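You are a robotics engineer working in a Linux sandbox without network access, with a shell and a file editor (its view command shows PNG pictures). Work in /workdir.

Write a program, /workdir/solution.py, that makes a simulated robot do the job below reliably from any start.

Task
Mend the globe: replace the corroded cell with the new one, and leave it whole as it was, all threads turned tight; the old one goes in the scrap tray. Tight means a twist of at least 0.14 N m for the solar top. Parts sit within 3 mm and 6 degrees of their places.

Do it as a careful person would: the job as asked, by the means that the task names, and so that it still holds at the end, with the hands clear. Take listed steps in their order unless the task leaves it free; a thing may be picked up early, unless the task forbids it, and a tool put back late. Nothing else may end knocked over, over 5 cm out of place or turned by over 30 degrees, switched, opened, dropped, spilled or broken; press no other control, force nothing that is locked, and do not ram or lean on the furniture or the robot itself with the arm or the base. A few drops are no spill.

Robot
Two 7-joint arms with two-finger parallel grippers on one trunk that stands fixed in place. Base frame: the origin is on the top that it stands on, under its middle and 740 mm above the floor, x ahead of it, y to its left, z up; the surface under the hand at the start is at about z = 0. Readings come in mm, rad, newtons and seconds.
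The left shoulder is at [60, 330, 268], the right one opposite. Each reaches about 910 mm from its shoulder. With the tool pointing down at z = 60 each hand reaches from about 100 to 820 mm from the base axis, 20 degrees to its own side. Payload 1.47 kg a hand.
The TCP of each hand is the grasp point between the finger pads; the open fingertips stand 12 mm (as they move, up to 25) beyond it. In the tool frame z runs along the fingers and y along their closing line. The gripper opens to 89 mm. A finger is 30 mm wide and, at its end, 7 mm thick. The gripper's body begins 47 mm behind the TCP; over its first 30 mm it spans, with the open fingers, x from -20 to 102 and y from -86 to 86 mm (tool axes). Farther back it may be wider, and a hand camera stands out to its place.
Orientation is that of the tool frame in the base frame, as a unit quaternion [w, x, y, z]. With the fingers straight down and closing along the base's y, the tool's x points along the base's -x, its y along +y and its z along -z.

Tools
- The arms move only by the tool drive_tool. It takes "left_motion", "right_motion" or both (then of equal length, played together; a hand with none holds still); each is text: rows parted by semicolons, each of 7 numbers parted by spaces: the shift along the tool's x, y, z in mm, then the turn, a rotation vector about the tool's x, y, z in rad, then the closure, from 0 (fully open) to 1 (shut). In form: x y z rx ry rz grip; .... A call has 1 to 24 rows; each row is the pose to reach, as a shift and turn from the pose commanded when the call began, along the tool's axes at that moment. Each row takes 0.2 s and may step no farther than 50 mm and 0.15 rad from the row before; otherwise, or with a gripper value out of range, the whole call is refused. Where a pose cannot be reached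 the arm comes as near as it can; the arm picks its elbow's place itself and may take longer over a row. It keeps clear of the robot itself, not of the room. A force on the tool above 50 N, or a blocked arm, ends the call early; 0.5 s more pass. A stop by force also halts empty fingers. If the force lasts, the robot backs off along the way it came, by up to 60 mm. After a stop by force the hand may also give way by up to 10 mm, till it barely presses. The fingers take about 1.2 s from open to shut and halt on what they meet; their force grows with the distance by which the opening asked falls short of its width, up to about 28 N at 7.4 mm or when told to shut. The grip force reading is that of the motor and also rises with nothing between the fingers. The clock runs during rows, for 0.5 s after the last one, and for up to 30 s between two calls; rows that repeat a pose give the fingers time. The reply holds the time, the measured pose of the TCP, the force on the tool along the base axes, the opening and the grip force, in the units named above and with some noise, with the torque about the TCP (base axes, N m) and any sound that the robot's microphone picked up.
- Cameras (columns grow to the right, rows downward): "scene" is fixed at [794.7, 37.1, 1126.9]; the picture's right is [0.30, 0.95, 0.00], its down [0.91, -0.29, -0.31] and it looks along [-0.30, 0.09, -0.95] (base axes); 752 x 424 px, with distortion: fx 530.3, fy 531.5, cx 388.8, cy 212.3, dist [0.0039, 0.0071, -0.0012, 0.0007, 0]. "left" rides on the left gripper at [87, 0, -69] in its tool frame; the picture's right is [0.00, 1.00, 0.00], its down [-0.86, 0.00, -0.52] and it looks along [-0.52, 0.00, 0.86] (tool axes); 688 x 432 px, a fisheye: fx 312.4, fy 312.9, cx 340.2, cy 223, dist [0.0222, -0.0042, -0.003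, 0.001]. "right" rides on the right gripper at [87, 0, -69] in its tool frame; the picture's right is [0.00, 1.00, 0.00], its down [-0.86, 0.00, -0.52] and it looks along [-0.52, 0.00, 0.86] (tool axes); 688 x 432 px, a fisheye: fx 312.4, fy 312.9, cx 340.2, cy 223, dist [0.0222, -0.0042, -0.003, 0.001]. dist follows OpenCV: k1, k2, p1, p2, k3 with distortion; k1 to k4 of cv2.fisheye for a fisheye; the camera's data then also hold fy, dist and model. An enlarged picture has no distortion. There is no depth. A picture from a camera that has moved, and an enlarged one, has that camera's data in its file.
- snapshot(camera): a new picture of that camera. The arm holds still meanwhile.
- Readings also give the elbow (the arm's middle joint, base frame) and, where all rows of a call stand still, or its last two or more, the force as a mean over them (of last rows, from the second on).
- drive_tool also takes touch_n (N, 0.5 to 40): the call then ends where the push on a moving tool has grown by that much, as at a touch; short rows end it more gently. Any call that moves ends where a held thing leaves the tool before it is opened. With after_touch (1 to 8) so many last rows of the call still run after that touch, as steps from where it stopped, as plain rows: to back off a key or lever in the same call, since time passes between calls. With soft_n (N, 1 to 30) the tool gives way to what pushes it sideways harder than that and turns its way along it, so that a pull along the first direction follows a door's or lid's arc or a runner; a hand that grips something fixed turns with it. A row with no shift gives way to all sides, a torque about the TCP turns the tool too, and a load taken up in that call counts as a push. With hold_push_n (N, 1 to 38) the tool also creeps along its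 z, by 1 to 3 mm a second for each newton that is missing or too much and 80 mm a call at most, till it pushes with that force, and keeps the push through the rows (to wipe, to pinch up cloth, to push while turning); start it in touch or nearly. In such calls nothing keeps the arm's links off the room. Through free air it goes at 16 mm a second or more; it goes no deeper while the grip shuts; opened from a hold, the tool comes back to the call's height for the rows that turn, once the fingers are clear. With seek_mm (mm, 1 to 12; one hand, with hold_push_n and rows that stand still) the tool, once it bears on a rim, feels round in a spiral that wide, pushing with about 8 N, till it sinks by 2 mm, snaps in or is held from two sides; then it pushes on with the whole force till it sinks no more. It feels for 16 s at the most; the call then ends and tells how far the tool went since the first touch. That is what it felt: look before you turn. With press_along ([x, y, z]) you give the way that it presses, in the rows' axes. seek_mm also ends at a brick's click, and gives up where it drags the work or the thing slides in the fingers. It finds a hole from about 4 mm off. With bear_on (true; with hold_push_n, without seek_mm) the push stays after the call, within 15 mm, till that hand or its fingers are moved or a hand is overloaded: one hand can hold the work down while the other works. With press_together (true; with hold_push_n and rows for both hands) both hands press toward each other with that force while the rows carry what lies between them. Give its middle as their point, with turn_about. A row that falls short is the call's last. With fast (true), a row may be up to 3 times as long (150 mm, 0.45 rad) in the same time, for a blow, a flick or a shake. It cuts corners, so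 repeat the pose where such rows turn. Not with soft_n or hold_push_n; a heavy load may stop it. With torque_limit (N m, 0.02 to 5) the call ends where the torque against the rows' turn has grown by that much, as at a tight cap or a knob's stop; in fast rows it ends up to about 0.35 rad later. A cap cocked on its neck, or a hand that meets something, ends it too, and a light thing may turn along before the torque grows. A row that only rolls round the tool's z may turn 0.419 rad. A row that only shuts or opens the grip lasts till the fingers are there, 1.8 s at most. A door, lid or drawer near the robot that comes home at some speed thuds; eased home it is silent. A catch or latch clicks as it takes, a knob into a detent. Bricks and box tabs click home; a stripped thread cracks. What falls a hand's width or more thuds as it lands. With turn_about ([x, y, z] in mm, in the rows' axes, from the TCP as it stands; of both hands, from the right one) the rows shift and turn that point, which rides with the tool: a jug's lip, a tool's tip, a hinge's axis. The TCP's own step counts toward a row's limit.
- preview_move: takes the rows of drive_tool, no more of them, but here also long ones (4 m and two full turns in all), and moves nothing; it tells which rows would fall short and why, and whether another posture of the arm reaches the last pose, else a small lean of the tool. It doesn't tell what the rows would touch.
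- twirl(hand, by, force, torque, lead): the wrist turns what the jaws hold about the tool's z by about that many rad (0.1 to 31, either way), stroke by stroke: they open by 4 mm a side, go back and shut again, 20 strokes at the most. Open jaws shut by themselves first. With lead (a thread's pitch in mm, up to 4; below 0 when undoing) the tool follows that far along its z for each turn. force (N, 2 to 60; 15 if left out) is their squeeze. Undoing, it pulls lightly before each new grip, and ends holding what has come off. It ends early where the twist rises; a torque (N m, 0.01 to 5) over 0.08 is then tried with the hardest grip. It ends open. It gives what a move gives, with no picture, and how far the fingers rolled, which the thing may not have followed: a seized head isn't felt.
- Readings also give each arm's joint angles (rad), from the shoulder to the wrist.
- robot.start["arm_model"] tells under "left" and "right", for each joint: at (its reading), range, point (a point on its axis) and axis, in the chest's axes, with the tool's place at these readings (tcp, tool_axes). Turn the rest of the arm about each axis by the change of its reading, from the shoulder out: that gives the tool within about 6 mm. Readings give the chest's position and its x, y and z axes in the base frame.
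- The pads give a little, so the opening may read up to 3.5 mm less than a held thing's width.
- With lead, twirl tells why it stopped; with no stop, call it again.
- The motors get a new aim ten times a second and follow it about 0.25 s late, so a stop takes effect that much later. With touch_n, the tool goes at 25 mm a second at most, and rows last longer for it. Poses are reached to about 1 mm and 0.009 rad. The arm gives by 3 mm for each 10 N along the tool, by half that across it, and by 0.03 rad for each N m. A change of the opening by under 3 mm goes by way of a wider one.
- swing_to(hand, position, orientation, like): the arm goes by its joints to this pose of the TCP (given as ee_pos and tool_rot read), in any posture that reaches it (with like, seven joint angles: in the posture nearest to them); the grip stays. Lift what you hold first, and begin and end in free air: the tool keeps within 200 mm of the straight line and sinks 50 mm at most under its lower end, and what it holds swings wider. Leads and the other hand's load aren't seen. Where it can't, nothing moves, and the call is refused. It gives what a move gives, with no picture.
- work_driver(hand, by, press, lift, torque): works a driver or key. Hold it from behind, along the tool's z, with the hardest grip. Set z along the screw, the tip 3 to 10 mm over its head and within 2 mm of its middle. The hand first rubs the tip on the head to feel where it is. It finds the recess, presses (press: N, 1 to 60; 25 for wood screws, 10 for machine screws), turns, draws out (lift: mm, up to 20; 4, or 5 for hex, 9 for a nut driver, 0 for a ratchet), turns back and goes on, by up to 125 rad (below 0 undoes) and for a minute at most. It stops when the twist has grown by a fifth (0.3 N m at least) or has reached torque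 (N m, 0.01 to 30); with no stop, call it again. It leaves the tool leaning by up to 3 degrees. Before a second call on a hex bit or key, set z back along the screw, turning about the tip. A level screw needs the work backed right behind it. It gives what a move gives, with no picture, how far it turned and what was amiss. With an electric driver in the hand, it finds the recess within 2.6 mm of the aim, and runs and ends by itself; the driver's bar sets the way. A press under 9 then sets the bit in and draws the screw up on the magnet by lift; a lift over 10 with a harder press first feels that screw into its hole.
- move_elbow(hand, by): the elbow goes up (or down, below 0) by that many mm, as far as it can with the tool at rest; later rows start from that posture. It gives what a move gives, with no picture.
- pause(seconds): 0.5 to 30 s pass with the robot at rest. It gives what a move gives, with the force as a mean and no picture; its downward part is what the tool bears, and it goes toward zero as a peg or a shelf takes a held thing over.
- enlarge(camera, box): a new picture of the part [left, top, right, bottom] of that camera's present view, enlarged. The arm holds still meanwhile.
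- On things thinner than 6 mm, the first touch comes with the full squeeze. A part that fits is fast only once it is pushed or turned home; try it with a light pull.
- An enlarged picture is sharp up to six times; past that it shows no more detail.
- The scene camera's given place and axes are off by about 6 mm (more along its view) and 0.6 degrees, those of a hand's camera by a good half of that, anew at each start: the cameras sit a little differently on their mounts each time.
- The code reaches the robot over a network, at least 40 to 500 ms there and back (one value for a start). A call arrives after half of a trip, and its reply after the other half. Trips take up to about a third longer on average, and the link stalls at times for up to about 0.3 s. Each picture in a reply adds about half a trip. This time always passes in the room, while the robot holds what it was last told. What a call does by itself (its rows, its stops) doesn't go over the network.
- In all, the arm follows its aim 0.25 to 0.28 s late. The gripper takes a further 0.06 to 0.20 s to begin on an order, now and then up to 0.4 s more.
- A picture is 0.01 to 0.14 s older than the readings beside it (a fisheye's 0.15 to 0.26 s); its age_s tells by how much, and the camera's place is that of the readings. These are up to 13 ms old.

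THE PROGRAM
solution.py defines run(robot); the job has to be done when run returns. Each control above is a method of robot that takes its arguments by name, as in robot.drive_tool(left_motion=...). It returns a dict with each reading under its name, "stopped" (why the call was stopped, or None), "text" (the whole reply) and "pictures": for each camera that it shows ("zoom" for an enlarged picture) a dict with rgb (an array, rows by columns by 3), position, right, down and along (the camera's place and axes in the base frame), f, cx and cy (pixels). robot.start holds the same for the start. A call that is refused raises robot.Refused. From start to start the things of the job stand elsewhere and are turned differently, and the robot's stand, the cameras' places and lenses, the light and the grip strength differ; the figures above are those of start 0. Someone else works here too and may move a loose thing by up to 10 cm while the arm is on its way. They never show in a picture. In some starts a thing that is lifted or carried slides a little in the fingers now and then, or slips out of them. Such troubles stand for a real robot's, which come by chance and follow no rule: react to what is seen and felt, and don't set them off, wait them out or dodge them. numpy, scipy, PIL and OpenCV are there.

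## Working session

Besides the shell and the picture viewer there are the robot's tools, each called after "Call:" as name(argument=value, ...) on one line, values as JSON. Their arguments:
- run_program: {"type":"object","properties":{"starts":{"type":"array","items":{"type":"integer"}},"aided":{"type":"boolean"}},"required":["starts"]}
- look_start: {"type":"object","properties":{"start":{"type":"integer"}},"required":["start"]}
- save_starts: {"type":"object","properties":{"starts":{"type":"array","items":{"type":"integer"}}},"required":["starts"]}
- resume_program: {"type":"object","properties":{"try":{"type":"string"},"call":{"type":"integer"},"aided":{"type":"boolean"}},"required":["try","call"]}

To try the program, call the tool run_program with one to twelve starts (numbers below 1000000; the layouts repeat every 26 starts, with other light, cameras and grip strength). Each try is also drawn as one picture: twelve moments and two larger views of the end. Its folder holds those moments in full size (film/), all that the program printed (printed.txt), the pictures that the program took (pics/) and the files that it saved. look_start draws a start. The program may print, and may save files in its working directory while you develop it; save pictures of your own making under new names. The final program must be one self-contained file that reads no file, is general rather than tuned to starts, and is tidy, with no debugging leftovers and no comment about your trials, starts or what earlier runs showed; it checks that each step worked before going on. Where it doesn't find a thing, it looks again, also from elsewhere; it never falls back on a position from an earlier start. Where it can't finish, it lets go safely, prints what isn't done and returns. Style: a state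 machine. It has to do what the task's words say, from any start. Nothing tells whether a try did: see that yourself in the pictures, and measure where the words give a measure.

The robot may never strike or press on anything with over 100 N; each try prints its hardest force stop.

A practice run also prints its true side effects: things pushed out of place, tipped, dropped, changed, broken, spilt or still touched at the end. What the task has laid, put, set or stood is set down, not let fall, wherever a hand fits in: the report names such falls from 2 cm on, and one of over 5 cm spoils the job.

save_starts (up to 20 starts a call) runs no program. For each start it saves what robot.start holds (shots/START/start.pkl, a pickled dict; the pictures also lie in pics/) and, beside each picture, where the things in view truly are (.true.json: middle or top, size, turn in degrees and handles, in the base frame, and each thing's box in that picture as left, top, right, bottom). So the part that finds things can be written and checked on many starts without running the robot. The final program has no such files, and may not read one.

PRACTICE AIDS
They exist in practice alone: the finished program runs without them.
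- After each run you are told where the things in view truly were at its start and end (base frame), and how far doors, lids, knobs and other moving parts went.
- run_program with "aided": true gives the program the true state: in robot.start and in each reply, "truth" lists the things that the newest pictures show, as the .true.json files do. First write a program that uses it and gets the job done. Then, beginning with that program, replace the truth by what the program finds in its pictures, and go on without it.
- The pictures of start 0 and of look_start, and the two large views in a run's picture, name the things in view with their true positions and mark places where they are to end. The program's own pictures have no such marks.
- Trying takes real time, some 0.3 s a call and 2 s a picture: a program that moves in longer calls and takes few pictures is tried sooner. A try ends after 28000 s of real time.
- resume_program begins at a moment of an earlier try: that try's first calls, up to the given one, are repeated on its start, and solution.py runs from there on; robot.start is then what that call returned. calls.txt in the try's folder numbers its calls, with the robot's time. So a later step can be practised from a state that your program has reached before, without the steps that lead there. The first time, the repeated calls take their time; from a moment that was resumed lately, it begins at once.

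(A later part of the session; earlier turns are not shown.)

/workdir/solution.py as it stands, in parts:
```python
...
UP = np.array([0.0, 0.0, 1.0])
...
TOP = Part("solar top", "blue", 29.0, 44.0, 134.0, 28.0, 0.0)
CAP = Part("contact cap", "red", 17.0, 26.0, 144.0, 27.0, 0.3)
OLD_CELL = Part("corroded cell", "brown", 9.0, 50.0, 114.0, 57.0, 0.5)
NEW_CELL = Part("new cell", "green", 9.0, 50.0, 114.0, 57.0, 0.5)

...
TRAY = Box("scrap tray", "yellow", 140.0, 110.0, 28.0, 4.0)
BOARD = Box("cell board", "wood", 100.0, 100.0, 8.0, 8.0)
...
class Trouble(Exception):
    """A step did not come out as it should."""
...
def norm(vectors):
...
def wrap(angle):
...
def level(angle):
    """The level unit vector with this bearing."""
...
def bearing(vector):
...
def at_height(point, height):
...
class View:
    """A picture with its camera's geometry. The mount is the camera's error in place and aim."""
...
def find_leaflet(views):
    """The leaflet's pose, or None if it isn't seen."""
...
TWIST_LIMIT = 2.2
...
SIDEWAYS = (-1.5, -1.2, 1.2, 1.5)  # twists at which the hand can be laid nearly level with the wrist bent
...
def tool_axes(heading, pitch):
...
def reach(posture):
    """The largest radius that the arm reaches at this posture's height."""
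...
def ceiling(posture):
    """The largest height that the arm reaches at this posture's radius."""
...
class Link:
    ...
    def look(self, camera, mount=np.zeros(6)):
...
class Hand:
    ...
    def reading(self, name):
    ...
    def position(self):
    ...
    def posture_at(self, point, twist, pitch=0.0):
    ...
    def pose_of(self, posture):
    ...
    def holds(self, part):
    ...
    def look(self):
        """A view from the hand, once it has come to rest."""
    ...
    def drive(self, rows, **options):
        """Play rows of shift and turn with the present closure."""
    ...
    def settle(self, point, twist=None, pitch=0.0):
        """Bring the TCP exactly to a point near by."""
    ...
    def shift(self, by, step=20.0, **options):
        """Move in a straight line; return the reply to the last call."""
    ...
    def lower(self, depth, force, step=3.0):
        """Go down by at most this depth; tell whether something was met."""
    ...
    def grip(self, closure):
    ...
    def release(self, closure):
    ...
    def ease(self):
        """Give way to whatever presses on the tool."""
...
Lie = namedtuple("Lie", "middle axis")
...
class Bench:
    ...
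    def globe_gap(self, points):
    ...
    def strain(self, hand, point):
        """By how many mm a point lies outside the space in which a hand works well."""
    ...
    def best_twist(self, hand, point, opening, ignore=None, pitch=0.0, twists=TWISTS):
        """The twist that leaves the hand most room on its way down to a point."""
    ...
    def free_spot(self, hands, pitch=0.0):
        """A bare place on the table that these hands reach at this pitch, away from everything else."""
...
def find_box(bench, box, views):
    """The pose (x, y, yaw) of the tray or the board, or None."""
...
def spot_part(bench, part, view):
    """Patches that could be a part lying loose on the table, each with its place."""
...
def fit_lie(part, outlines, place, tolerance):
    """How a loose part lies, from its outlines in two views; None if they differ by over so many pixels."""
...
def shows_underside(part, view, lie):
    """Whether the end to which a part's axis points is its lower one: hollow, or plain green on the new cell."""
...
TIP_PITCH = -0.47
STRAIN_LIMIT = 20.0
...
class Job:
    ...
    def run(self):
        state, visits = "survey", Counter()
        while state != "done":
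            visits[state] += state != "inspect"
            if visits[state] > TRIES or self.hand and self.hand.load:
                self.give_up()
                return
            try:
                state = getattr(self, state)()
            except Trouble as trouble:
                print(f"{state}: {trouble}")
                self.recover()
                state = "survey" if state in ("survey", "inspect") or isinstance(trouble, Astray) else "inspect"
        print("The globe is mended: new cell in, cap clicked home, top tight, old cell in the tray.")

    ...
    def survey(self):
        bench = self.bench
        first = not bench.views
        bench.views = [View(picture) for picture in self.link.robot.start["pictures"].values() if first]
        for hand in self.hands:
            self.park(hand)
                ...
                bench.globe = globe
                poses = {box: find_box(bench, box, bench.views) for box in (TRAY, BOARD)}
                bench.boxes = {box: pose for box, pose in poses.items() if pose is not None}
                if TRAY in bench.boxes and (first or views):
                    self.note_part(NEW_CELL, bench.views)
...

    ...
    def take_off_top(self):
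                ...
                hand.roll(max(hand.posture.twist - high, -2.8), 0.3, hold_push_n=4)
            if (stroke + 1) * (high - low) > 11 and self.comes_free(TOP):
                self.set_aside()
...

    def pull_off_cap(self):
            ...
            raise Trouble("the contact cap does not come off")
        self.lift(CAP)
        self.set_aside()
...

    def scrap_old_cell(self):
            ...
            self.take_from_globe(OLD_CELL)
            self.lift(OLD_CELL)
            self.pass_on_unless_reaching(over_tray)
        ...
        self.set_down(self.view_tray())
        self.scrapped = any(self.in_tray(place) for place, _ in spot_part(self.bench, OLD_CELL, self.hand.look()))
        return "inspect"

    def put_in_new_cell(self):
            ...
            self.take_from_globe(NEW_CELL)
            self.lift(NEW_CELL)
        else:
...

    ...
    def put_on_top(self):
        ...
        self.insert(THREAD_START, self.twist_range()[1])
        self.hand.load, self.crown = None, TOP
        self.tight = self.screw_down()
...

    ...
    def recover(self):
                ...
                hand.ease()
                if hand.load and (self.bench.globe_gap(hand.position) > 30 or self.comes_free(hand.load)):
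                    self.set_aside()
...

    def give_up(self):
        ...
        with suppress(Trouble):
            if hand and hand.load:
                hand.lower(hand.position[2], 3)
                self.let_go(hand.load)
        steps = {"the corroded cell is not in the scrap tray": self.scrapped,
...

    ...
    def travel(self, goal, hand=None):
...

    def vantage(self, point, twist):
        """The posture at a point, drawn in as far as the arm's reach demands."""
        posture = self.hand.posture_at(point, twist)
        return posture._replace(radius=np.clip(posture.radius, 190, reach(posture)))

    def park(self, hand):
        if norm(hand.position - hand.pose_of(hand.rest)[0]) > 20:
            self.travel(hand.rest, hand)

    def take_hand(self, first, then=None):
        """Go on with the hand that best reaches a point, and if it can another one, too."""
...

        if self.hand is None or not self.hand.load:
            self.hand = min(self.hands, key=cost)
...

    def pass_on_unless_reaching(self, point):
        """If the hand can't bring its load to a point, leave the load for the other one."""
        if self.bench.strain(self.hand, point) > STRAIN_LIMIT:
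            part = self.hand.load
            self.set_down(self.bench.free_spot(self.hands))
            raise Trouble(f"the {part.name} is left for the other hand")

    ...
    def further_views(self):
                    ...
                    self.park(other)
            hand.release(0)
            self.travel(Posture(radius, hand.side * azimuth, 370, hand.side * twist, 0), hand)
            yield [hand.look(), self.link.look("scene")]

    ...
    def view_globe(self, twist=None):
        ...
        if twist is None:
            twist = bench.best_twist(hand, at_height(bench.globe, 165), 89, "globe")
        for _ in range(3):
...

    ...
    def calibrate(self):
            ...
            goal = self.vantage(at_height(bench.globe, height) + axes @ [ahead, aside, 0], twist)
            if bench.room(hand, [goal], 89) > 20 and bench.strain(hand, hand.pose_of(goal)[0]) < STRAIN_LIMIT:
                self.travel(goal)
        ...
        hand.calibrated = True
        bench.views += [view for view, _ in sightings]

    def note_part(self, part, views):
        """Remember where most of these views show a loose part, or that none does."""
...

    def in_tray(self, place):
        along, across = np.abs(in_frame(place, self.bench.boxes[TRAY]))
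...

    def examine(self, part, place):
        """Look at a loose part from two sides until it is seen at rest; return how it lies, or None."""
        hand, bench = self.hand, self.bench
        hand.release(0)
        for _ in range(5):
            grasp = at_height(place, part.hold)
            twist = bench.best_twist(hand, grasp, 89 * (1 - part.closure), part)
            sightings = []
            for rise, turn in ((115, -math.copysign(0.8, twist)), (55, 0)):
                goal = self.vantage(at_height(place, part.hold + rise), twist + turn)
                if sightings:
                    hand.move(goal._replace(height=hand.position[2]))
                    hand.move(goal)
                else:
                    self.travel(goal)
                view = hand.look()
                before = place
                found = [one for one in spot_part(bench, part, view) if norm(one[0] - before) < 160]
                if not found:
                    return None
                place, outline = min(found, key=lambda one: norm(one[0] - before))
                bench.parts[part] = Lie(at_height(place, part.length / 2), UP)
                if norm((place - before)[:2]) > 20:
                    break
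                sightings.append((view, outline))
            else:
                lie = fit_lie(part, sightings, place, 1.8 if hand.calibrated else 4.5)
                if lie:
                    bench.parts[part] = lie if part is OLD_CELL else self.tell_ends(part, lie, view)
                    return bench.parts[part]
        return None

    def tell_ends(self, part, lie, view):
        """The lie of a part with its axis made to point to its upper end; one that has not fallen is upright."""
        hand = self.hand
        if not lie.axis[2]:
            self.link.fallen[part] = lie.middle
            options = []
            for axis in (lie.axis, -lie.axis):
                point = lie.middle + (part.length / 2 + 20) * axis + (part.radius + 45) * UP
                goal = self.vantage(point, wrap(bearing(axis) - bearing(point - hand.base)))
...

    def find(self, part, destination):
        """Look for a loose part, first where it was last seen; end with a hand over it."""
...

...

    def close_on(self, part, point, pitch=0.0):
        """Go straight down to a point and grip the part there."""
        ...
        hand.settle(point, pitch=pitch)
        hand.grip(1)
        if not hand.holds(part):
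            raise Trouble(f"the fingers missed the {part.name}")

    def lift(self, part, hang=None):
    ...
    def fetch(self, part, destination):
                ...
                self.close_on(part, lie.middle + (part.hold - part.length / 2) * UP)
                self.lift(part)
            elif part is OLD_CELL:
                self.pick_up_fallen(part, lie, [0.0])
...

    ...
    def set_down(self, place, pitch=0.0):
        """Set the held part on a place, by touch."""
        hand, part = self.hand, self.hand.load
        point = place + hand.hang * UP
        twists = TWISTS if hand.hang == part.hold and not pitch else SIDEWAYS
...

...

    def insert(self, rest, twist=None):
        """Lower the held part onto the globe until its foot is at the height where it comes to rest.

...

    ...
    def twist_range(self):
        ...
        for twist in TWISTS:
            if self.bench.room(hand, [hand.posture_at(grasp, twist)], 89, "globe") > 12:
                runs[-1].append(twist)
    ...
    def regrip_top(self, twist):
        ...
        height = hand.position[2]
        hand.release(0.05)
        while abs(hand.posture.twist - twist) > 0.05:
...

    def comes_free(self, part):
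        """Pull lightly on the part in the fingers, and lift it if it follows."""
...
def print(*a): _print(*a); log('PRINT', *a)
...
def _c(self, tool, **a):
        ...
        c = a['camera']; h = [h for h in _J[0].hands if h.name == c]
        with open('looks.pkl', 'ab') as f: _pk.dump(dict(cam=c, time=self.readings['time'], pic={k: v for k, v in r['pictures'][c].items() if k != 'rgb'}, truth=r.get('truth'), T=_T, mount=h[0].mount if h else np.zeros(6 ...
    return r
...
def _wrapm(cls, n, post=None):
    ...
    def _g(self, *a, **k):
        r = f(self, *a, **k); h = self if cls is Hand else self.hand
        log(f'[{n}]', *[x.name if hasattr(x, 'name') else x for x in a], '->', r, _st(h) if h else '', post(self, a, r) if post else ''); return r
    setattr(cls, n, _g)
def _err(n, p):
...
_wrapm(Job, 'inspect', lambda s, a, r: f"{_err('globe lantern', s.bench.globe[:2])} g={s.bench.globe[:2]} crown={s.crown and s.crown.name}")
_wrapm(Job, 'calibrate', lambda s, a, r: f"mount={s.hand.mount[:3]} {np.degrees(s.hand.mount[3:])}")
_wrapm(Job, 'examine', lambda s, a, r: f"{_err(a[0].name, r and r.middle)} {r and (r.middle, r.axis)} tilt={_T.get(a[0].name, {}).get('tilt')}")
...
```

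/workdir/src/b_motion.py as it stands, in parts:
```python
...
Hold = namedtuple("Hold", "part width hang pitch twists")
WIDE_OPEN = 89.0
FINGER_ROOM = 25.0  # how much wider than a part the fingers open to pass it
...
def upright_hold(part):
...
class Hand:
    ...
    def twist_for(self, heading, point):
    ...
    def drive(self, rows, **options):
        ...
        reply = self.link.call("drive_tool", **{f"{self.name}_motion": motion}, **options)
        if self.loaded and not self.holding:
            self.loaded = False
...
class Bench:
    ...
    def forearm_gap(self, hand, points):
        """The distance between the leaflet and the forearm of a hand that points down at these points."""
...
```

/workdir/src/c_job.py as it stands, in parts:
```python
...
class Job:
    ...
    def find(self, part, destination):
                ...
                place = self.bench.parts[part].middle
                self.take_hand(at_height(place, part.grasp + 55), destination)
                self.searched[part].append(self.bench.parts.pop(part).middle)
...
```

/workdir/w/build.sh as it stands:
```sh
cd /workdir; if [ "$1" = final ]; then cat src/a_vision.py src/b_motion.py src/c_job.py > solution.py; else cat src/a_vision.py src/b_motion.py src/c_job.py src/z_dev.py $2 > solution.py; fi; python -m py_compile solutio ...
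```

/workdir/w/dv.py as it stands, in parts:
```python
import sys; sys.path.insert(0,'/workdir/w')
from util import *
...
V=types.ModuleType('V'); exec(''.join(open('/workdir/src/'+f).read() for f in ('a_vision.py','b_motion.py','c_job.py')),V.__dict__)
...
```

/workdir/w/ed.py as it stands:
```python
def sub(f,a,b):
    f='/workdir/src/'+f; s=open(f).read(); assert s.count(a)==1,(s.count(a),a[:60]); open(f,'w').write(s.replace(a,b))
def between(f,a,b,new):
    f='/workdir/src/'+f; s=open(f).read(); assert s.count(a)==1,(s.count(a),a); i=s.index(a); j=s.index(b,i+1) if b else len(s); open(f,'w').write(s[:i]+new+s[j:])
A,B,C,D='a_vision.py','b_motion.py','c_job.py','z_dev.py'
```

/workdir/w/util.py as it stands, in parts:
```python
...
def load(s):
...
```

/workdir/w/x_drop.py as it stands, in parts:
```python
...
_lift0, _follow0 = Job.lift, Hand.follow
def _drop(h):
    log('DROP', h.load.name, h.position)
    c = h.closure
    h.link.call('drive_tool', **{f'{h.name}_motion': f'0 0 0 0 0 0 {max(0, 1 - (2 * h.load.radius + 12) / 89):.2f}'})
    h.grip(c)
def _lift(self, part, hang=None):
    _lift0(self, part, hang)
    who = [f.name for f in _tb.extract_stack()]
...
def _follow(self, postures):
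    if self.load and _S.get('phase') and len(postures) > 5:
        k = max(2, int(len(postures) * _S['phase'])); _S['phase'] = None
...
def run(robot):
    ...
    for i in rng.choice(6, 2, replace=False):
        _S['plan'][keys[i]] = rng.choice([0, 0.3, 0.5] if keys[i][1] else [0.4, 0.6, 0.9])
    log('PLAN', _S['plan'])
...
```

```bash
cd /workdir && cat > /tmp/e.py <<'EOF'
import sys; sys.path.insert(0,'/workdir/w')
from ed import *
sub(C,"self.hand and self.hand.load:","self.hand and self.hand.loaded:")
sub(C,'''                poses = {box: find_box(bench, box, bench.views) for box in (TRAY, BOARD)}
                bench.boxes = {box: pose for box, pose in poses.items() if pose is not None}
''','''                bench.boxes = {}
                self.note_boxes(bench.views)
''')
sub(C,"self.comes_free(TOP):","self.comes_free():")
sub(C,"self.lift(CAP)","self.lift()")
sub(C,"self.lift(OLD_CELL)","self.lift()")
sub(C,"self.lift(NEW_CELL)","self.lift()")
for p in ('NEW_CELL','CAP','TOP'): sub(C,f"self.let_go({p})","self.let_go()")
sub(C,'''        self.scrapped = any(self.in_tray(place) for place, _ in spot_part(self.bench, OLD_CELL, self.hand.look()))
''','''        seen = spot_part(self.bench, OLD_CELL, self.hand.look())
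        self.scrapped = any(self.bench.in_tray(place) for place, _ in seen)
''')
sub(C,"self.hand.load, self.crown = None, TOP","self.hand.loaded, self.crown = False, TOP")
between(C,"                if hand.load and (self.bench","            except Trouble as trouble:\n                print(f\"while",'''                if hand.loaded and (self.bench.globe_gap(hand.position) > 30 or self.comes_free()):
                    self.set_aside()
                else:
                    hand.release(hand.opening or hand.reading("grip_width") + FINGER_ROOM)
                    hand.shift(np.clip(min(ceiling(hand.posture), 280) - hand.position[2], 0, 60) * hand.retreat)
                return
''')
sub(C,"if hand and hand.load:","if hand and hand.loaded:")
sub(C,"self.let_go(hand.load)","self.let_go()")
between(C,"    def vantage(","    def park(",'''    def vantage(self, point, twist):
        """The posture at a point, raised and drawn in as far as the things and the arm's reach demand."""
        for rise in range(0, 220, 20):
            posture = self.hand.posture_at(point + rise * UP, twist)
            posture = posture._replace(radius=np.clip(posture.radius, 190, reach(posture)))
            if self.bench.room(self.hand, [posture], WIDE_OPEN) > 8:
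                break
        return posture

''')
sub(C,"not self.hand.load:","not self.hand.loaded:")
sub(C,'''            part = self.hand.load
            self.set_down(self.bench.free_spot(self.hands))
            raise Trouble(f"the {part.name} is left''','''            self.set_down(self.bench.free_spot(self.hands))
            raise Trouble(f"the {self.hand.hold.part.name} is left''')
sub(C,"            hand.release(0)\n            self.travel(Posture","            hand.release()\n            self.travel(Posture")
sub(C,'at_height(bench.globe, 165), 89, "globe")','at_height(bench.globe, 165), WIDE_OPEN, "globe")')
sub(C,"if bench.room(hand, [goal], 89) > 20 and bench.strain(hand, hand.pose_of(goal)[0]) < STRAIN_LIMIT:","if bench.strain(hand, hand.pose_of(goal)[0]) < STRAIN_LIMIT:")
sub(C,'''        bench.views += [view for view, _ in sightings]

''','''        views = [view for view, _ in sightings]
        bench.views += views
        self.note_boxes(views)

    def note_boxes(self, views):
        for box in (TRAY, BOARD):
            pose = find_box(self.bench, box, views)
            if pose is not None:
                self.bench.boxes[box] = pose

''')
between(C,"    def in_tray(self","    def find(self",'''    def examine(self, part, place):
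        """Look at a loose part from two sides until it is seen at rest; return how it lies, or None."""
        hand, bench = self.hand, self.bench
        hand.release()
        for _ in range(5):
            twist = bench.best_twist(hand, at_height(place, part.grasp), 2 * part.radius + FINGER_ROOM, part)
            sightings = []
            for rise, turn in ((115, -math.copysign(0.8, twist)), (55, 0)):
                self.travel(self.vantage(at_height(place, part.grasp + rise), twist + turn))
                view = hand.look()
                before = place
                found = [one for one in spot_part(bench, part, view) if norm(one[0] - before) < 160]
                if not found:
                    return None
                place, outline = min(found, key=lambda one: norm(one[0] - before))
                bench.parts[part] = Lie(at_height(place, part.length / 2), UP)
                if norm((place - before)[:2]) > 20:
                    break
                sightings.append((view, outline))
            else:
                lie = fit_lie(part, sightings, place, 1.8 if hand.calibrated else 4.5)
                if lie:
                    bench.parts[part] = lie if part is OLD_CELL else self.tell_ends(part, lie, view)
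                    return bench.parts[part]
        return None

    def tell_ends(self, part, lie, view):
        """The lie of a part with its axis made to point to its upper end; one that has not fallen is upright."""
        if not lie.axis[2]:
            self.link.fallen[part] = lie.middle
            options = []
            for axis in (lie.axis, -lie.axis):
                point = lie.middle + (part.length / 2 + 20) * axis + (part.radius + 45) * UP
                goal = self.vantage(point, self.hand.twist_for(bearing(axis), point))
                if abs(goal.twist) < TWIST_LIMIT:
                    options.append((goal.height / 20 + abs(goal.twist), goal, axis))
            _, goal, axis = min(options)
            self.travel(goal)
            lie, view = lie._replace(axis=axis), self.hand.look()
        return lie._replace(axis=-lie.axis) if part in self.link.fallen and shows_underside(part, view, lie) else lie

''')
sub(C,"self.take_hand(at_height(place, part.grasp + 55), destination)","self.take_hand(at_height(place, part.grasp), destination)")
between(C,"    def close_on(","    def insert(",'''    def close_on(self, hold, point, pitch=0.0):
        """Move along the fingers to a point and grip the part there."""
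        hand = self.hand
        hand.hold = hold
        hand.release(hold.width + FINGER_ROOM)
        back = hand.retreat
        depth = (hand.position - point) @ back
        hand.settle(point + depth * back, pitch=pitch)
        if hand.shift((1 - depth) * back, 5, touch_n=6)["stopped"]:
            short = (hand.position - point) @ back
            if short > 8:
                raise Trouble(f"the hand met something on its way down to the {hold.part.name}")
            point = point + (short + 2) * back
        hand.settle(point, pitch=pitch)
        hand.grip()

    def lift(self):
        part = self.hand.hold.part
        self.hand.loaded = True
        self.crown = None if self.crown is part else self.crown
        self.scrapped = self.scrapped and part is not OLD_CELL
        self.bench.parts.pop(part, None)
        self.hand.shift(55 * self.hand.retreat, 8)

    def let_go(self):
        self.hand.ease()
        self.hand.release(self.hand.hold.width + FINGER_ROOM)
        self.hand.shift(60 * UP, 15)

    def fetch(self, part, destination):
        """Pick up a loose part as it is needed at the destination, with a hand that can bring it there."""
        for _ in range(5):
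            lie = self.find(part, destination)
            if part is OLD_CELL:
                self.scrapped = self.bench.in_tray(lie.middle)
            if lie.axis[2] > 0:
                self.close_on(upright_hold(part), lie.middle + (part.grasp - part.length / 2) * UP)
                self.lift()
            else:
                self.pick_up_fallen(part, lie)
            if lie.axis[2] > 0 or part is OLD_CELL and not self.hand.hold.pitch:
                return self.pass_on_unless_reaching(destination)
            self.set_aside()
        raise Trouble(f"the {part.name} can't be stood upright")

    def pick_up_fallen(self, part, lie):
        """Pick up a part that lies on its side or stands on its head.

        Tipped back from the part's upper end, the hand can give it a quarter turn and still clear the table.
        Where there is no room for that, it takes the part any way, to lay it down in the open.
        """
        hand, lying = self.hand, not lie.axis[2]
        high, wide = (part.radius, part.length / 2) if lying else (part.length / 2, part.radius)
        rise = max(0, 31 - high)
        options = []
        for turn, pitch in product(np.arange(0, 6, math.pi / (2 if lying else 6)), (0.0, TIP_PITCH)):
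            heading = bearing(lie.axis) + turn
            ahead = max(27 - wide, rise / 2) if pitch else 0
            width = part.length if lying and abs(math.sin(turn)) > 0.5 else 2 * part.radius
            if pitch and not (lying and turn) and part is not OLD_CELL:
                hold, merit = Hold(part, width, wide + ahead, pitch + math.pi / 2, SIDEWAYS), 12
            else:
                twists = [twist for twist in wrap(SIDEWAYS + turn) if abs(twist) < TWIST_LIMIT]
                hold, merit = Hold(part, width, high + rise, pitch, twists), 10 * pitch - 3 * (width == part.length)
            points = (lie.middle + rise * UP + ahead * level(heading)
                      - np.outer((0, 25, 50, 75), tool_axes(heading, pitch)[:, 2]))
            way = [hand.posture_at(point, hand.twist_for(heading, point), pitch) for point in points]
            room = self.bench.room(hand, way, width + FINGER_ROOM, part)
            if room > 0 and all(abs(step.twist) < TWIST_LIMIT and step.radius < reach(step) for step in way):
                options.append((merit + min(room, 15) - abs(abs(way[0].twist) - 1.2), hold, way))
        if not options:
            raise Trouble(f"the hand has no room to take the {part.name} where it lies")
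        _, hold, way = max(options, key=lambda option: option[0])
        self.travel(way[-1])
        self.close_on(hold, hand.pose_of(way[0])[0], way[0].pitch)
        self.lift()

    def set_down(self, place):
        """Set the held part on a place, by touch."""
        hand = self.hand
        part, width, hang, pitch, twists = hand.hold
        twist = self.bench.best_twist(hand, place + hang * UP, width + FINGER_ROOM, None, pitch, twists)
        self.travel(hand.posture_at(place + (hang + 40) * UP, twist, pitch))
        if not hand.lower(75, 3):
            raise Trouble(f"there is nothing to set the {part.name} on")
        self.let_go()
        self.bench.parts[part] = Lie(place + part.length / 2 * UP, UP)

    def set_aside(self):
        self.set_down(self.bench.free_spot([self.hand], self.hand.hold.pitch))

    def take_from_globe(self, part, twist=None):
        self.hand.settle(at_height(self.bench.globe, 222), twist)
        self.close_on(upright_hold(part), at_height(self.bench.globe, part.seat + part.grasp))

''')
sub(C,"hand, part = self.hand, self.hand.load\n        foot","hand, part = self.hand, self.hand.hold.part\n        foot")
sub(C,'[hand.posture_at(grasp, twist)], 89, "globe")','[hand.posture_at(grasp, twist)], WIDE_OPEN, "globe")')
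sub(C,"hand.release(0.05)","hand.release(hand.hold.width + FINGER_ROOM)")
sub(C,'''        hand.grip(1)
        if not hand.holds(TOP):
            raise Trouble("the fingers missed the solar top")
''','''        hand.grip()
''')
sub(C,"def comes_free(self, part):","def comes_free(self):")
sub(C,"        self.lift(part)\n        return True","        self.lift()\n        return True")
sub(D,"load=h[0].load.name if h and h[0].load else None","load=h[0].hold.part.name if h and h[0].loaded else None")
sub(D,"*[x.name if hasattr(x, 'name') else x for x in a]","*[x.name if hasattr(x, 'name') else (x.part.name, *np.round(x[1:4], 2).tolist()) if isinstance(x, Hold) else x for x in a]")
sub(D,'''f"mount={s.hand.mount[:3]} {np.degrees(s.hand.mount[3:])}"''','''f"{_err('scrap tray', s.bench.boxes[TRAY][:2])} mount={s.hand.mount[:3]} {np.degrees(s.hand.mount[3:])}"''')
EOF
python /tmp/e.py
python - <<'EOF'
import re
p='/workdir/w/x_drop.py'; s=open(p).read()
s=s.replace("h.load.name","h.hold.part.name").replace("    c = h.closure\n","").replace("(2 * h.load.radius + 12)","(h.hold.width + 12)").replace("h.grip(c)","h.drive([np.zeros(6)])")
s=s.replace("def _lift(self, part, hang=None):\n    _lift0(self, part, hang)","def _lift(self):\n    _lift0(self); part = self.hand.hold.part").replace("if self.load and","if self.loaded and")
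s=s.replace("if keys[i][1] else [0.4, 0.6, 0.9]","if keys[i][1] else [0.3, 0.5, 0.7]").replace("[0, 0.3, 0.5]","[0.2, 0.4, 0.6]")
open(p,'w').write(s)
EOF
sh w/build.sh dev w/x_drop.py; python -m pyflakes solution.py 2>/dev/null | head; python - <<'EOF'
import sys; sys.path.insert(0,'w')
from dv import *
b=bench()
for s in range(26):
    d,T=load(s); b.leaflet=V.find_leaflet([V.View(d['pictures'][c]) for c in('scene','left','right')])
    print(s, *[f"{n.split()[-1]}={T[n]['c'][:2].astype(int)} {[(int(b.strain(h,V.at_height(T[n]['c'],z))),int(b.forearm_gap(h,V.at_height(T[n]['c'],z)))) for h in b.hands]}" for n,z in (('globe lantern',162),('scrap tray',60),('new cell',57)) if n in T])
EOF
```

```text
1596 solution.py
0 lantern=[304 105] [(0, 114), (0, 226)] tray=[212 -86] [(22, 201), (0, 373)] cell=[600 191] [(0, 162), (50, 295)]
1 lantern=[256 100] [(0, 114), (7, 198)] tray=[143 -63] [(35, 155), (0, 391)] cell=[358 215] [(0, 39), (0, 168)]
2 lantern=[454 111] [(0, 161), (0, 281)] tray=[191  26] [(0, 134), (0, 331)] cell=[315 222] [(0, 39), (33, 100)]
3 lantern=[307 -13] [(0, 144), (0, 266)] tray=[ 105 -108] [(130, 135), (0, 340)] cell=[176  88] [(0, 39), (41, 154)]
4 lantern=[354  65] [(0, 174), (0, 335)] tray=[148 -64] [(30, 158), (0, 323)] cell=[441 323] [(0, 67), (56, 165)]
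5 lantern=[359  51] [(0, 159), (0, 296)] tray=[171 -63] [(20, 151), (0, 335)] cell=[403 214] [(0, 54), (0, 182)]
6 lantern=[ 116 -129] [(141, 220), (0, 271)] tray=[224 172] [(0, 353), (82, 144)] cell=[  12 -141] [(243, 241), (0, 282)]
7 lantern=[245 -48] [(0, 235), (0, 243)] tray=[181 169] [(0, 386), (108, 251)] cell=[ 228 -190] [(91, 194), (0, 227)]
8 lantern=[160 -26] [(0, 274), (0, 287)] tray=[231 217] [(0, 310), (105, 190)] cell=[ 197 -219] [(133, 206), (8, 250)]
9 lantern=[376 150] [(0, 163), (0, 302)] tray=[245 -39] [(0, 178), (0, 345)] cell=[502  25] [(0, 236), (0, 387)]
10 lantern=[336  95] [(0, 101), (0, 179)] tray=[246 -89] [(5, 199), (0, 380)] cell=[464  37] [(0, 80), (0, 230)]
11 lantern=[486  36] [(0, 243), (0, 398)] tray=[254 -57] [(0, 207), (0, 332)] cell=[428 194] [(0, 87), (0, 219)]
12 lantern=[284  69] [(0, 114), (0, 202)] tray=[129 -61] [(50, 156), (0, 389)] cell=[411 195] [(0, 53), (0, 179)]
13 lantern=[317  28] [(0, 148), (0, 285)] tray=[137 -38] [(13, 150), (0, 347)] cell=[189 117] [(0, 70), (60, 199)]
14 lantern=[155 153] [(0, 84), (119, 190)] tray=[116 -87] [(95, 170), (0, 414)] cell=[317 116] [(0, 48), (0, 180)]
15 lantern=[176 -41] [(0, 312), (0, 305)] tray=[192 140] [(0, 327), (78, 253)] cell=[ 289 -136] [(9, 166), (0, 178)]
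16 lantern=[479 -53] [(0, 207), (0, 304)] tray=[259 -34] [(0, 337), (0, 330)] cell=[600  81] [(0, 62), (0, 130)]
17 lantern=[267  -1] [(0, 144), (0, 294)] tray=[  99 -114] [(143, 130), (0, 307)] cell=[441 143] [(0, 75), (0, 231)]
18 lantern=[453 -30] [(0, 174), (0, 311)] tray=[226 -74] [(4, 255), (0, 441)] cell=[617 125] [(0, 158), (19, 295)]
19 lantern=[358 172] [(0, 114), (0, 212)] tray=[229 -24] [(0, 203), (0, 336)] cell=[415  22] [(0, 125), (0, 282)]
20 lantern=[312  44] [(0, 144), (0, 254)] tray=[144 -76] [(49, 167), (0, 384)] cell=[350 186] [(0, 39), (0, 160)]
21 lantern=[ 508 -190] [(1, 260), (0, 385)] tray=[277 -27] [(0, 294), (0, 286)] cell=[561 -28] [(0, 118), (0, 203)]
22 lantern=[442  32] [(0, 181), (0, 195)] tray=[ 240 -113] [(28, 372), (0, 416)] cell=[627 -70] [(0, 66), (0, 149)]
23 lantern=[328  92] [(0, 114), (0, 212)] tray=[108 -95] [(113, 150), (0, 391)] cell=[527 142] [(0, 127), (0, 271)]
24 lantern=[486  16] [(0, 90), (0, 166)] tray=[276 -88] [(0, 283), (0, 315)] cell=[ 705 -102] [(76, 120), (0, 227)]
25 lantern=[246  41] [(0, 148), (0, 302)] tray=[  84 -124] [(169, 168), (0, 364)] cell=[386 193] [(0, 69), (0, 229)]
```

Call:
run_program(starts=[63,66,67,68,69,70,71,72], aided=true)

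```text
start 63: the program ran to its end; ended at 642 s after 346 calls; force stops 0; side effects: globe dead was dropped, not set down; picture: runs/026_start63/film.png
truly, at the start (base frame, mm): globe lantern middle [486.0, 36.0, 72.0], turned 30.0 degrees; new cell middle [429.0, 194.0, 25.0], turned -138.0 degrees; solar top middle [486.0, 36.0, 156.0], turned 30.0 degrees; scrap tray top [254.0, -57.0, 4.0], turned 19.0 degrees; scrap tray middle [254.0, -57.0, 14.0], turned 19.0 degrees; cell board middle [559.0, 209.0, 12.0], turned 58.0 degrees
truly, at the end (base frame, mm): globe lantern middle [487.0, 36.0, 72.0], turned 30.0 degrees; solar top middle [487.0, 36.0, 156.0], turned 8.0 degrees; corroded cell middle [253.0, -56.0, 29.0], turned -11.0 degrees; scrap tray top [254.0, -57.0, 4.0], turned 19.0 degrees; globe lantern leaflet middle [506.0, 508.0, 133.0], turned 31.0 degrees
take_off_top: the solar top slipped out of the hand
scrap_old_cell: the corroded cell slipped out of the hand
The globe is mended: new cell in, cap clicked home, top tight, old cell in the tray.

start 66: the program ran to its end; ended at 797 s after 526 calls; force stops 0; side effects: none; picture: runs/026_start66/film.png
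truly, at the start (base frame, mm): globe lantern middle [155.0, 153.0, 72.0], turned 107.0 degrees; new cell middle [317.0, 116.0, 25.0], turned 49.0 degrees; solar top middle [155.0, 153.0, 156.0], turned 107.0 degrees; scrap tray top [116.0, -87.0, 4.0], turned 50.0 degrees; globe lantern leaflet middle [322.0, 504.0, 133.0], turned 58.0 degrees; cell board middle [407.0, 194.0, 12.0], turned 44.0 degrees
truly, at the end (base frame, mm): globe lantern middle [155.0, 145.0, 72.0], turned 98.0 degrees; solar top middle [155.0, 145.0, 156.0], turned 65.0 degrees; corroded cell middle [115.0, -90.0, 29.0], turned 123.0 degrees; scrap tray top [116.0, -87.0, 4.0], turned 50.0 degrees; globe lantern leaflet middle [322.0, 504.0, 133.0], turned 58.0 degrees; cell board middle [407.0, 194.0, 12.0], turned 44.0 degrees
scrap_old_cell: the corroded cell is left for the other hand
put_in_new_cell: the new cell slipped out of the hand
put_in_new_cell: the new cell slipped out of the hand
press_on_cap: the contact cap slipped out of the hand
The globe is mended: new cell in, cap clicked home, top tight, old cell in the tray.

start 67: the program ran to its end; ended at 630 s after 396 calls; force stops 0; side effects: globe dead was dropped, not set down; picture: runs/026_start67/film.png
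truly, at the start (base frame, mm): globe lantern middle [176.0, -41.0, 72.0], turned -78.0 degrees; new cell middle [289.0, -136.0, 25.0], turned -9.0 degrees; solar top middle [176.0, -41.0, 156.0], turned -78.0 degrees; scrap tray top [192.0, 140.0, 4.0], turned -92.0 degrees; globe lantern leaflet middle [428.0, -429.0, 133.0], turned -94.0 degrees; scrap tray middle [192.0, 140.0, 14.0], turned -92.0 degrees; cell board middle [204.0, -283.0, 12.0], turned -65.0 degrees
truly, at the end (base frame, mm): globe lantern middle [172.0, -43.0, 72.0], turned -77.0 degrees; new cell middle [172.0, -42.0, 139.0], turned 129.0 degrees; contact cap middle [172.0, -43.0, 157.0], turned -13.0 degrees; solar top middle [172.0, -43.0, 156.0], turned -47.0 degrees; corroded cell middle [192.0, 144.0, 29.0], turned -106.0 degrees; scrap tray top [192.0, 143.0, 4.0], turned -91.0 degrees; globe lantern leaflet middle [428.0, -429.0, 133.0], turned -94.0 degrees; cell board middle [204.0, -283.0, 12.0], turned -65.0 degrees
scrap_old_cell: the corroded cell slipped out of the hand
press_on_cap: the contact cap slipped out of the hand
The globe is mended: new cell in, cap clicked home, top tight, old cell in the tray.

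start 68: the program ran to its end; ended at 511 s after 312 calls; force stops 0; side effects: none; picture: runs/026_start68/film.png
truly, at the start (base frame, mm): globe lantern middle [479.0, -53.0, 72.0], turned -48.0 degrees; new cell middle [600.0, 81.0, 25.0], turned -122.0 degrees; solar top middle [479.0, -53.0, 156.0], turned -48.0 degrees; scrap tray top [259.0, -34.0, 4.0], turned -21.0 degrees; scrap tray middle [259.0, -34.0, 14.0], turned -21.0 degrees
truly, at the end (base frame, mm): globe lantern middle [479.0, -53.0, 72.0], turned -49.0 degrees; new cell middle [479.0, -52.0, 139.0], turned -99.0 degrees; contact cap middle [488.0, -150.0, 13.0], turned -18.0 degrees; solar top middle [537.0, -192.0, 22.0], turned -66.0 degrees; corroded cell middle [261.0, -35.0, 29.0], turned -53.0 degrees; scrap tray top [259.0, -34.0, 4.0], turned -21.0 degrees; scrap tray middle [259.0, -34.0, 14.0], turned -21.0 degrees; cell board middle [722.0, -88.0, 12.0], turned -12.0 degrees
take_off_top: the solar top slipped out of the hand
press_on_cap: the contact cap slipped out of the hand
press_on_cap: the hand met something on its way down to the contact cap
press_on_cap: the hand met something on its way down to the contact cap
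press_on_cap: the hand met something on its way down to the contact cap
press_on_cap: the hand met something on its way down to the contact cap
press_on_cap: the hand met something on its way down to the contact cap
Not finished: the new cell is not in place under its cap; the solar top is not screwed tight

start 69: the program ran to its end; ended at 1283 s after 754 calls; force stops 0; side effects: globe top on the floor; picture: runs/026_start69/film.png
truly, at the start (base frame, mm): globe lantern middle [267.0, -1.0, 72.0], turned 68.0 degrees; new cell middle [441.0, 143.0, 33.0], turned 131.0 degrees; solar top middle [267.0, -1.0, 156.0], turned 68.0 degrees; scrap tray top [99.0, -114.0, 4.0], turned 34.0 degrees; globe lantern leaflet middle [369.0, 409.0, 133.0], turned 38.0 degrees; cell board middle [398.0, 162.0, 12.0], turned 44.0 degrees
truly, at the end (base frame, mm): globe lantern middle [267.0, -1.0, 72.0], turned 68.0 degrees; contact cap middle [267.0, -1.0, 157.0], turned 61.0 degrees; solar top middle [1271.0, -573.0, -711.0], turned -149.0 degrees; corroded cell middle [97.0, -116.0, 29.0], turned 41.0 degrees; scrap tray top [99.0, -114.0, 4.0], turned 34.0 degrees; cell board middle [398.0, 162.0, 12.0], turned 44.0 degrees; scrap tray middle [99.0, -114.0, 14.0], turned 34.0 degrees; globe lantern leaflet middle [369.0, 409.0, 133.0], turned 38.0 degrees
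take_off_top: the solar top slipped out of the hand
put_in_new_cell: the new cell slipped out of the hand
put_on_top: the left arm did not get where it was sent
put_on_top: the solar top is nowhere to be seen
put_on_top: the left arm did not get where it was sent
put_on_top: the right arm did not get where it was sent
put_on_top: the solar top is nowhere to be seen
put_on_top: the left arm did not get where it was sent
Not finished: the solar top is not screwed tight

start 70: the program ran to its end; ended at 623 s after 413 calls; force stops 0; side effects: none; picture: runs/026_start70/film.png
truly, at the start (base frame, mm): globe lantern middle [453.0, -30.0, 72.0], turned 43.0 degrees; new cell middle [617.0, 125.0, 25.0], turned -17.0 degrees; solar top middle [453.0, -30.0, 156.0], turned 43.0 degrees; scrap tray top [226.0, -74.0, 4.0], turned 65.0 degrees; cell board middle [543.0, 254.0, 12.0], turned 17.0 degrees; scrap tray middle [226.0, -74.0, 14.0], turned 65.0 degrees; globe lantern leaflet middle [495.0, 515.0, 133.0], turned 53.0 degrees
truly, at the end (base frame, mm): globe lantern middle [454.0, -30.0, 72.0], turned 43.0 degrees; contact cap middle [454.0, -30.0, 157.0], turned -17.0 degrees; solar top middle [454.0, -30.0, 156.0], turned -64.0 degrees; corroded cell middle [227.0, -74.0, 29.0], turned 63.0 degrees; scrap tray top [226.0, -74.0, 4.0], turned 65.0 degrees; globe lantern leaflet middle [495.0, 515.0, 133.0], turned 53.0 degrees
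put_in_new_cell: the new cell slipped out of the hand
put_on_top: the solar top slipped out of the hand
The globe is mended: new cell in, cap clicked home, top tight, old cell in the tray.

start 71: the program ran to its end; ended at 653 s after 357 calls; force stops 0; side effects: globe dead was dropped, not set down; picture: runs/026_start71/film.png
truly, at the start (base frame, mm): globe lantern middle [358.0, 172.0, 72.0], turned 48.0 degrees; new cell middle [415.0, 22.0, 25.0], turned 175.0 degrees; solar top middle [358.0, 172.0, 156.0], turned 48.0 degrees; scrap tray top [229.0, -24.0, 4.0], turned 69.0 degrees; globe lantern leaflet middle [485.0, 513.0, 133.0], turned 42.0 degrees; cell board middle [587.0, 208.0, 12.0], turned 27.0 degrees; scrap tray middle [229.0, -24.0, 14.0], turned 69.0 degrees
truly, at the end (base frame, mm): globe lantern middle [360.0, 171.0, 72.0], turned 46.0 degrees; solar top middle [360.0, 171.0, 156.0], turned 0.0 degrees; corroded cell middle [228.0, -25.0, 29.0], turned 17.0 degrees; scrap tray top [229.0, -24.0, 4.0], turned 69.0 degrees; globe lantern leaflet middle [485.0, 513.0, 133.0], turned 42.0 degrees
take_off_top: the solar top slipped out of the hand
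scrap_old_cell: the corroded cell slipped out of the hand
The globe is mended: new cell in, cap clicked home, top tight, old cell in the tray.

start 72: the program ran to its end; ended at 539 s after 346 calls; force stops 0; side effects: globe dead was dropped, not set down; picture: runs/026_start72/film.png
truly, at the start (base frame, mm): globe lantern middle [312.0, 44.0, 72.0], turned -12.0 degrees; new cell middle [350.0, 187.0, 25.0], turned -72.0 degrees; solar top middle [312.0, 44.0, 156.0], turned -12.0 degrees; scrap tray top [144.0, -76.0, 4.0], turned 58.0 degrees; scrap tray middle [144.0, -76.0, 14.0], turned 58.0 degrees
truly, at the end (base frame, mm): globe lantern middle [312.0, 45.0, 72.0], turned -12.0 degrees; new cell middle [312.0, 45.0, 139.0], turned -76.0 degrees; solar top middle [312.0, 45.0, 156.0], turned -72.0 degrees; corroded cell middle [145.0, -22.0, 13.0], turned -83.0 degrees; scrap tray top [144.0, -76.0, 4.0], turned 58.0 degrees; globe lantern leaflet middle [356.0, 483.0, 133.0], turned 52.0 degrees
scrap_old_cell: the corroded cell slipped out of the hand
scrap_old_cell: the hand has no room to take the corroded cell where it lies
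put_in_new_cell: the new cell slipped out of the hand
The globe is mended: new cell in, cap clicked home, top tight, old cell in the tray.
```

```bash
cd /workdir && ls && ls runs | tail -20 && wc -l src/*.py && cat w/build.sh w/s.sh w/x_drop.py
```

```text
__pycache__
pics
runs
shots
solution.py
src
src_bak_025
start0
w
024_start55
024_start57
024_start59
024_start61
025_start52
025_start54
025_start58
025_start60
025_start63
025_start64
025_start66
025_start67
026_start63
026_start66
026_start67
026_start68
026_start69
026_start70
026_start71
026_start72
  383 src/a_vision.py
  403 src/b_motion.py
  730 src/c_job.py
   51 src/z_dev.py
 1567 total
cd /workdir; if [ "$1" = final ]; then cat src/a_vision.py src/b_motion.py src/c_job.py > solution.py; else cat src/a_vision.py src/b_motion.py src/c_job.py src/z_dev.py $2 > solution.py; fi; python -m py_compile solution.py && wc -l solution.py
# short log view
cd /workdir; grep -v -e '^\[lower\]' -e '^\[torque\]' -e '^\[roll\]' -e regrip_top -e move_elbow -e "pause \[\]" -e 'torque grew' $1/log.txt | sed 's/ ez=[0-9]*//; s/Mz=[-0-9.]* //; s/array//g; s/Lie(.*) t=/t=/' | cut -c1-${2:-200}

# ======================= practice only: open the fingers during chosen carries
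_rng = np.random.default_rng(int(abs(np.sum([1])) ))
_S = dict(carry=-1, plan={}, follows=0)
_lift0, _follow0 = Job.lift, Hand.follow
def _drop(h):
    log('DROP', h.hold.part.name, h.position)
    h.link.call('drive_tool', **{f'{h.name}_motion': f'0 0 0 0 0 0 {max(0, 1 - (h.hold.width + 12) / 89):.2f}'})
    h.drive([np.zeros(6)])
def _lift(self):
    _lift0(self); part = self.hand.hold.part
    who = [f.name for f in _tb.extract_stack()]
    key = (part.name, 'fetch' in who)
    _S['phase'] = None if 'recover' in who or 'pick_up_fallen' in who else _S['plan'].pop(key, None)
    if _S['phase'] == 0: _S['phase'] = None; _drop(self.hand)
def _follow(self, postures):
    if self.loaded and _S.get('phase') and len(postures) > 5:
        k = max(2, int(len(postures) * _S['phase'])); _S['phase'] = None
        _follow0(self, postures[:k]); _drop(self)
    _follow0(self, postures)
Job.lift, Hand.follow = _lift, _follow
_run0 = run
def run(robot):
    rng = np.random.default_rng(int(abs(sum(robot.start['left_ee_pos']) + sum(robot.start['right_ee_pos'])) * 10))
    keys = [('solar top', False), ('contact cap', False), ('corroded cell', False), ('new cell', True), ('contact cap', True), ('solar top', True)]
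    for i in rng.choice(6, 2, replace=False):
        _S['plan'][keys[i]] = rng.choice([0.2, 0.4, 0.6] if keys[i][1] else [0.3, 0.5, 0.7])
    log('PLAN', _S['plan'])
    _run0(robot)
```

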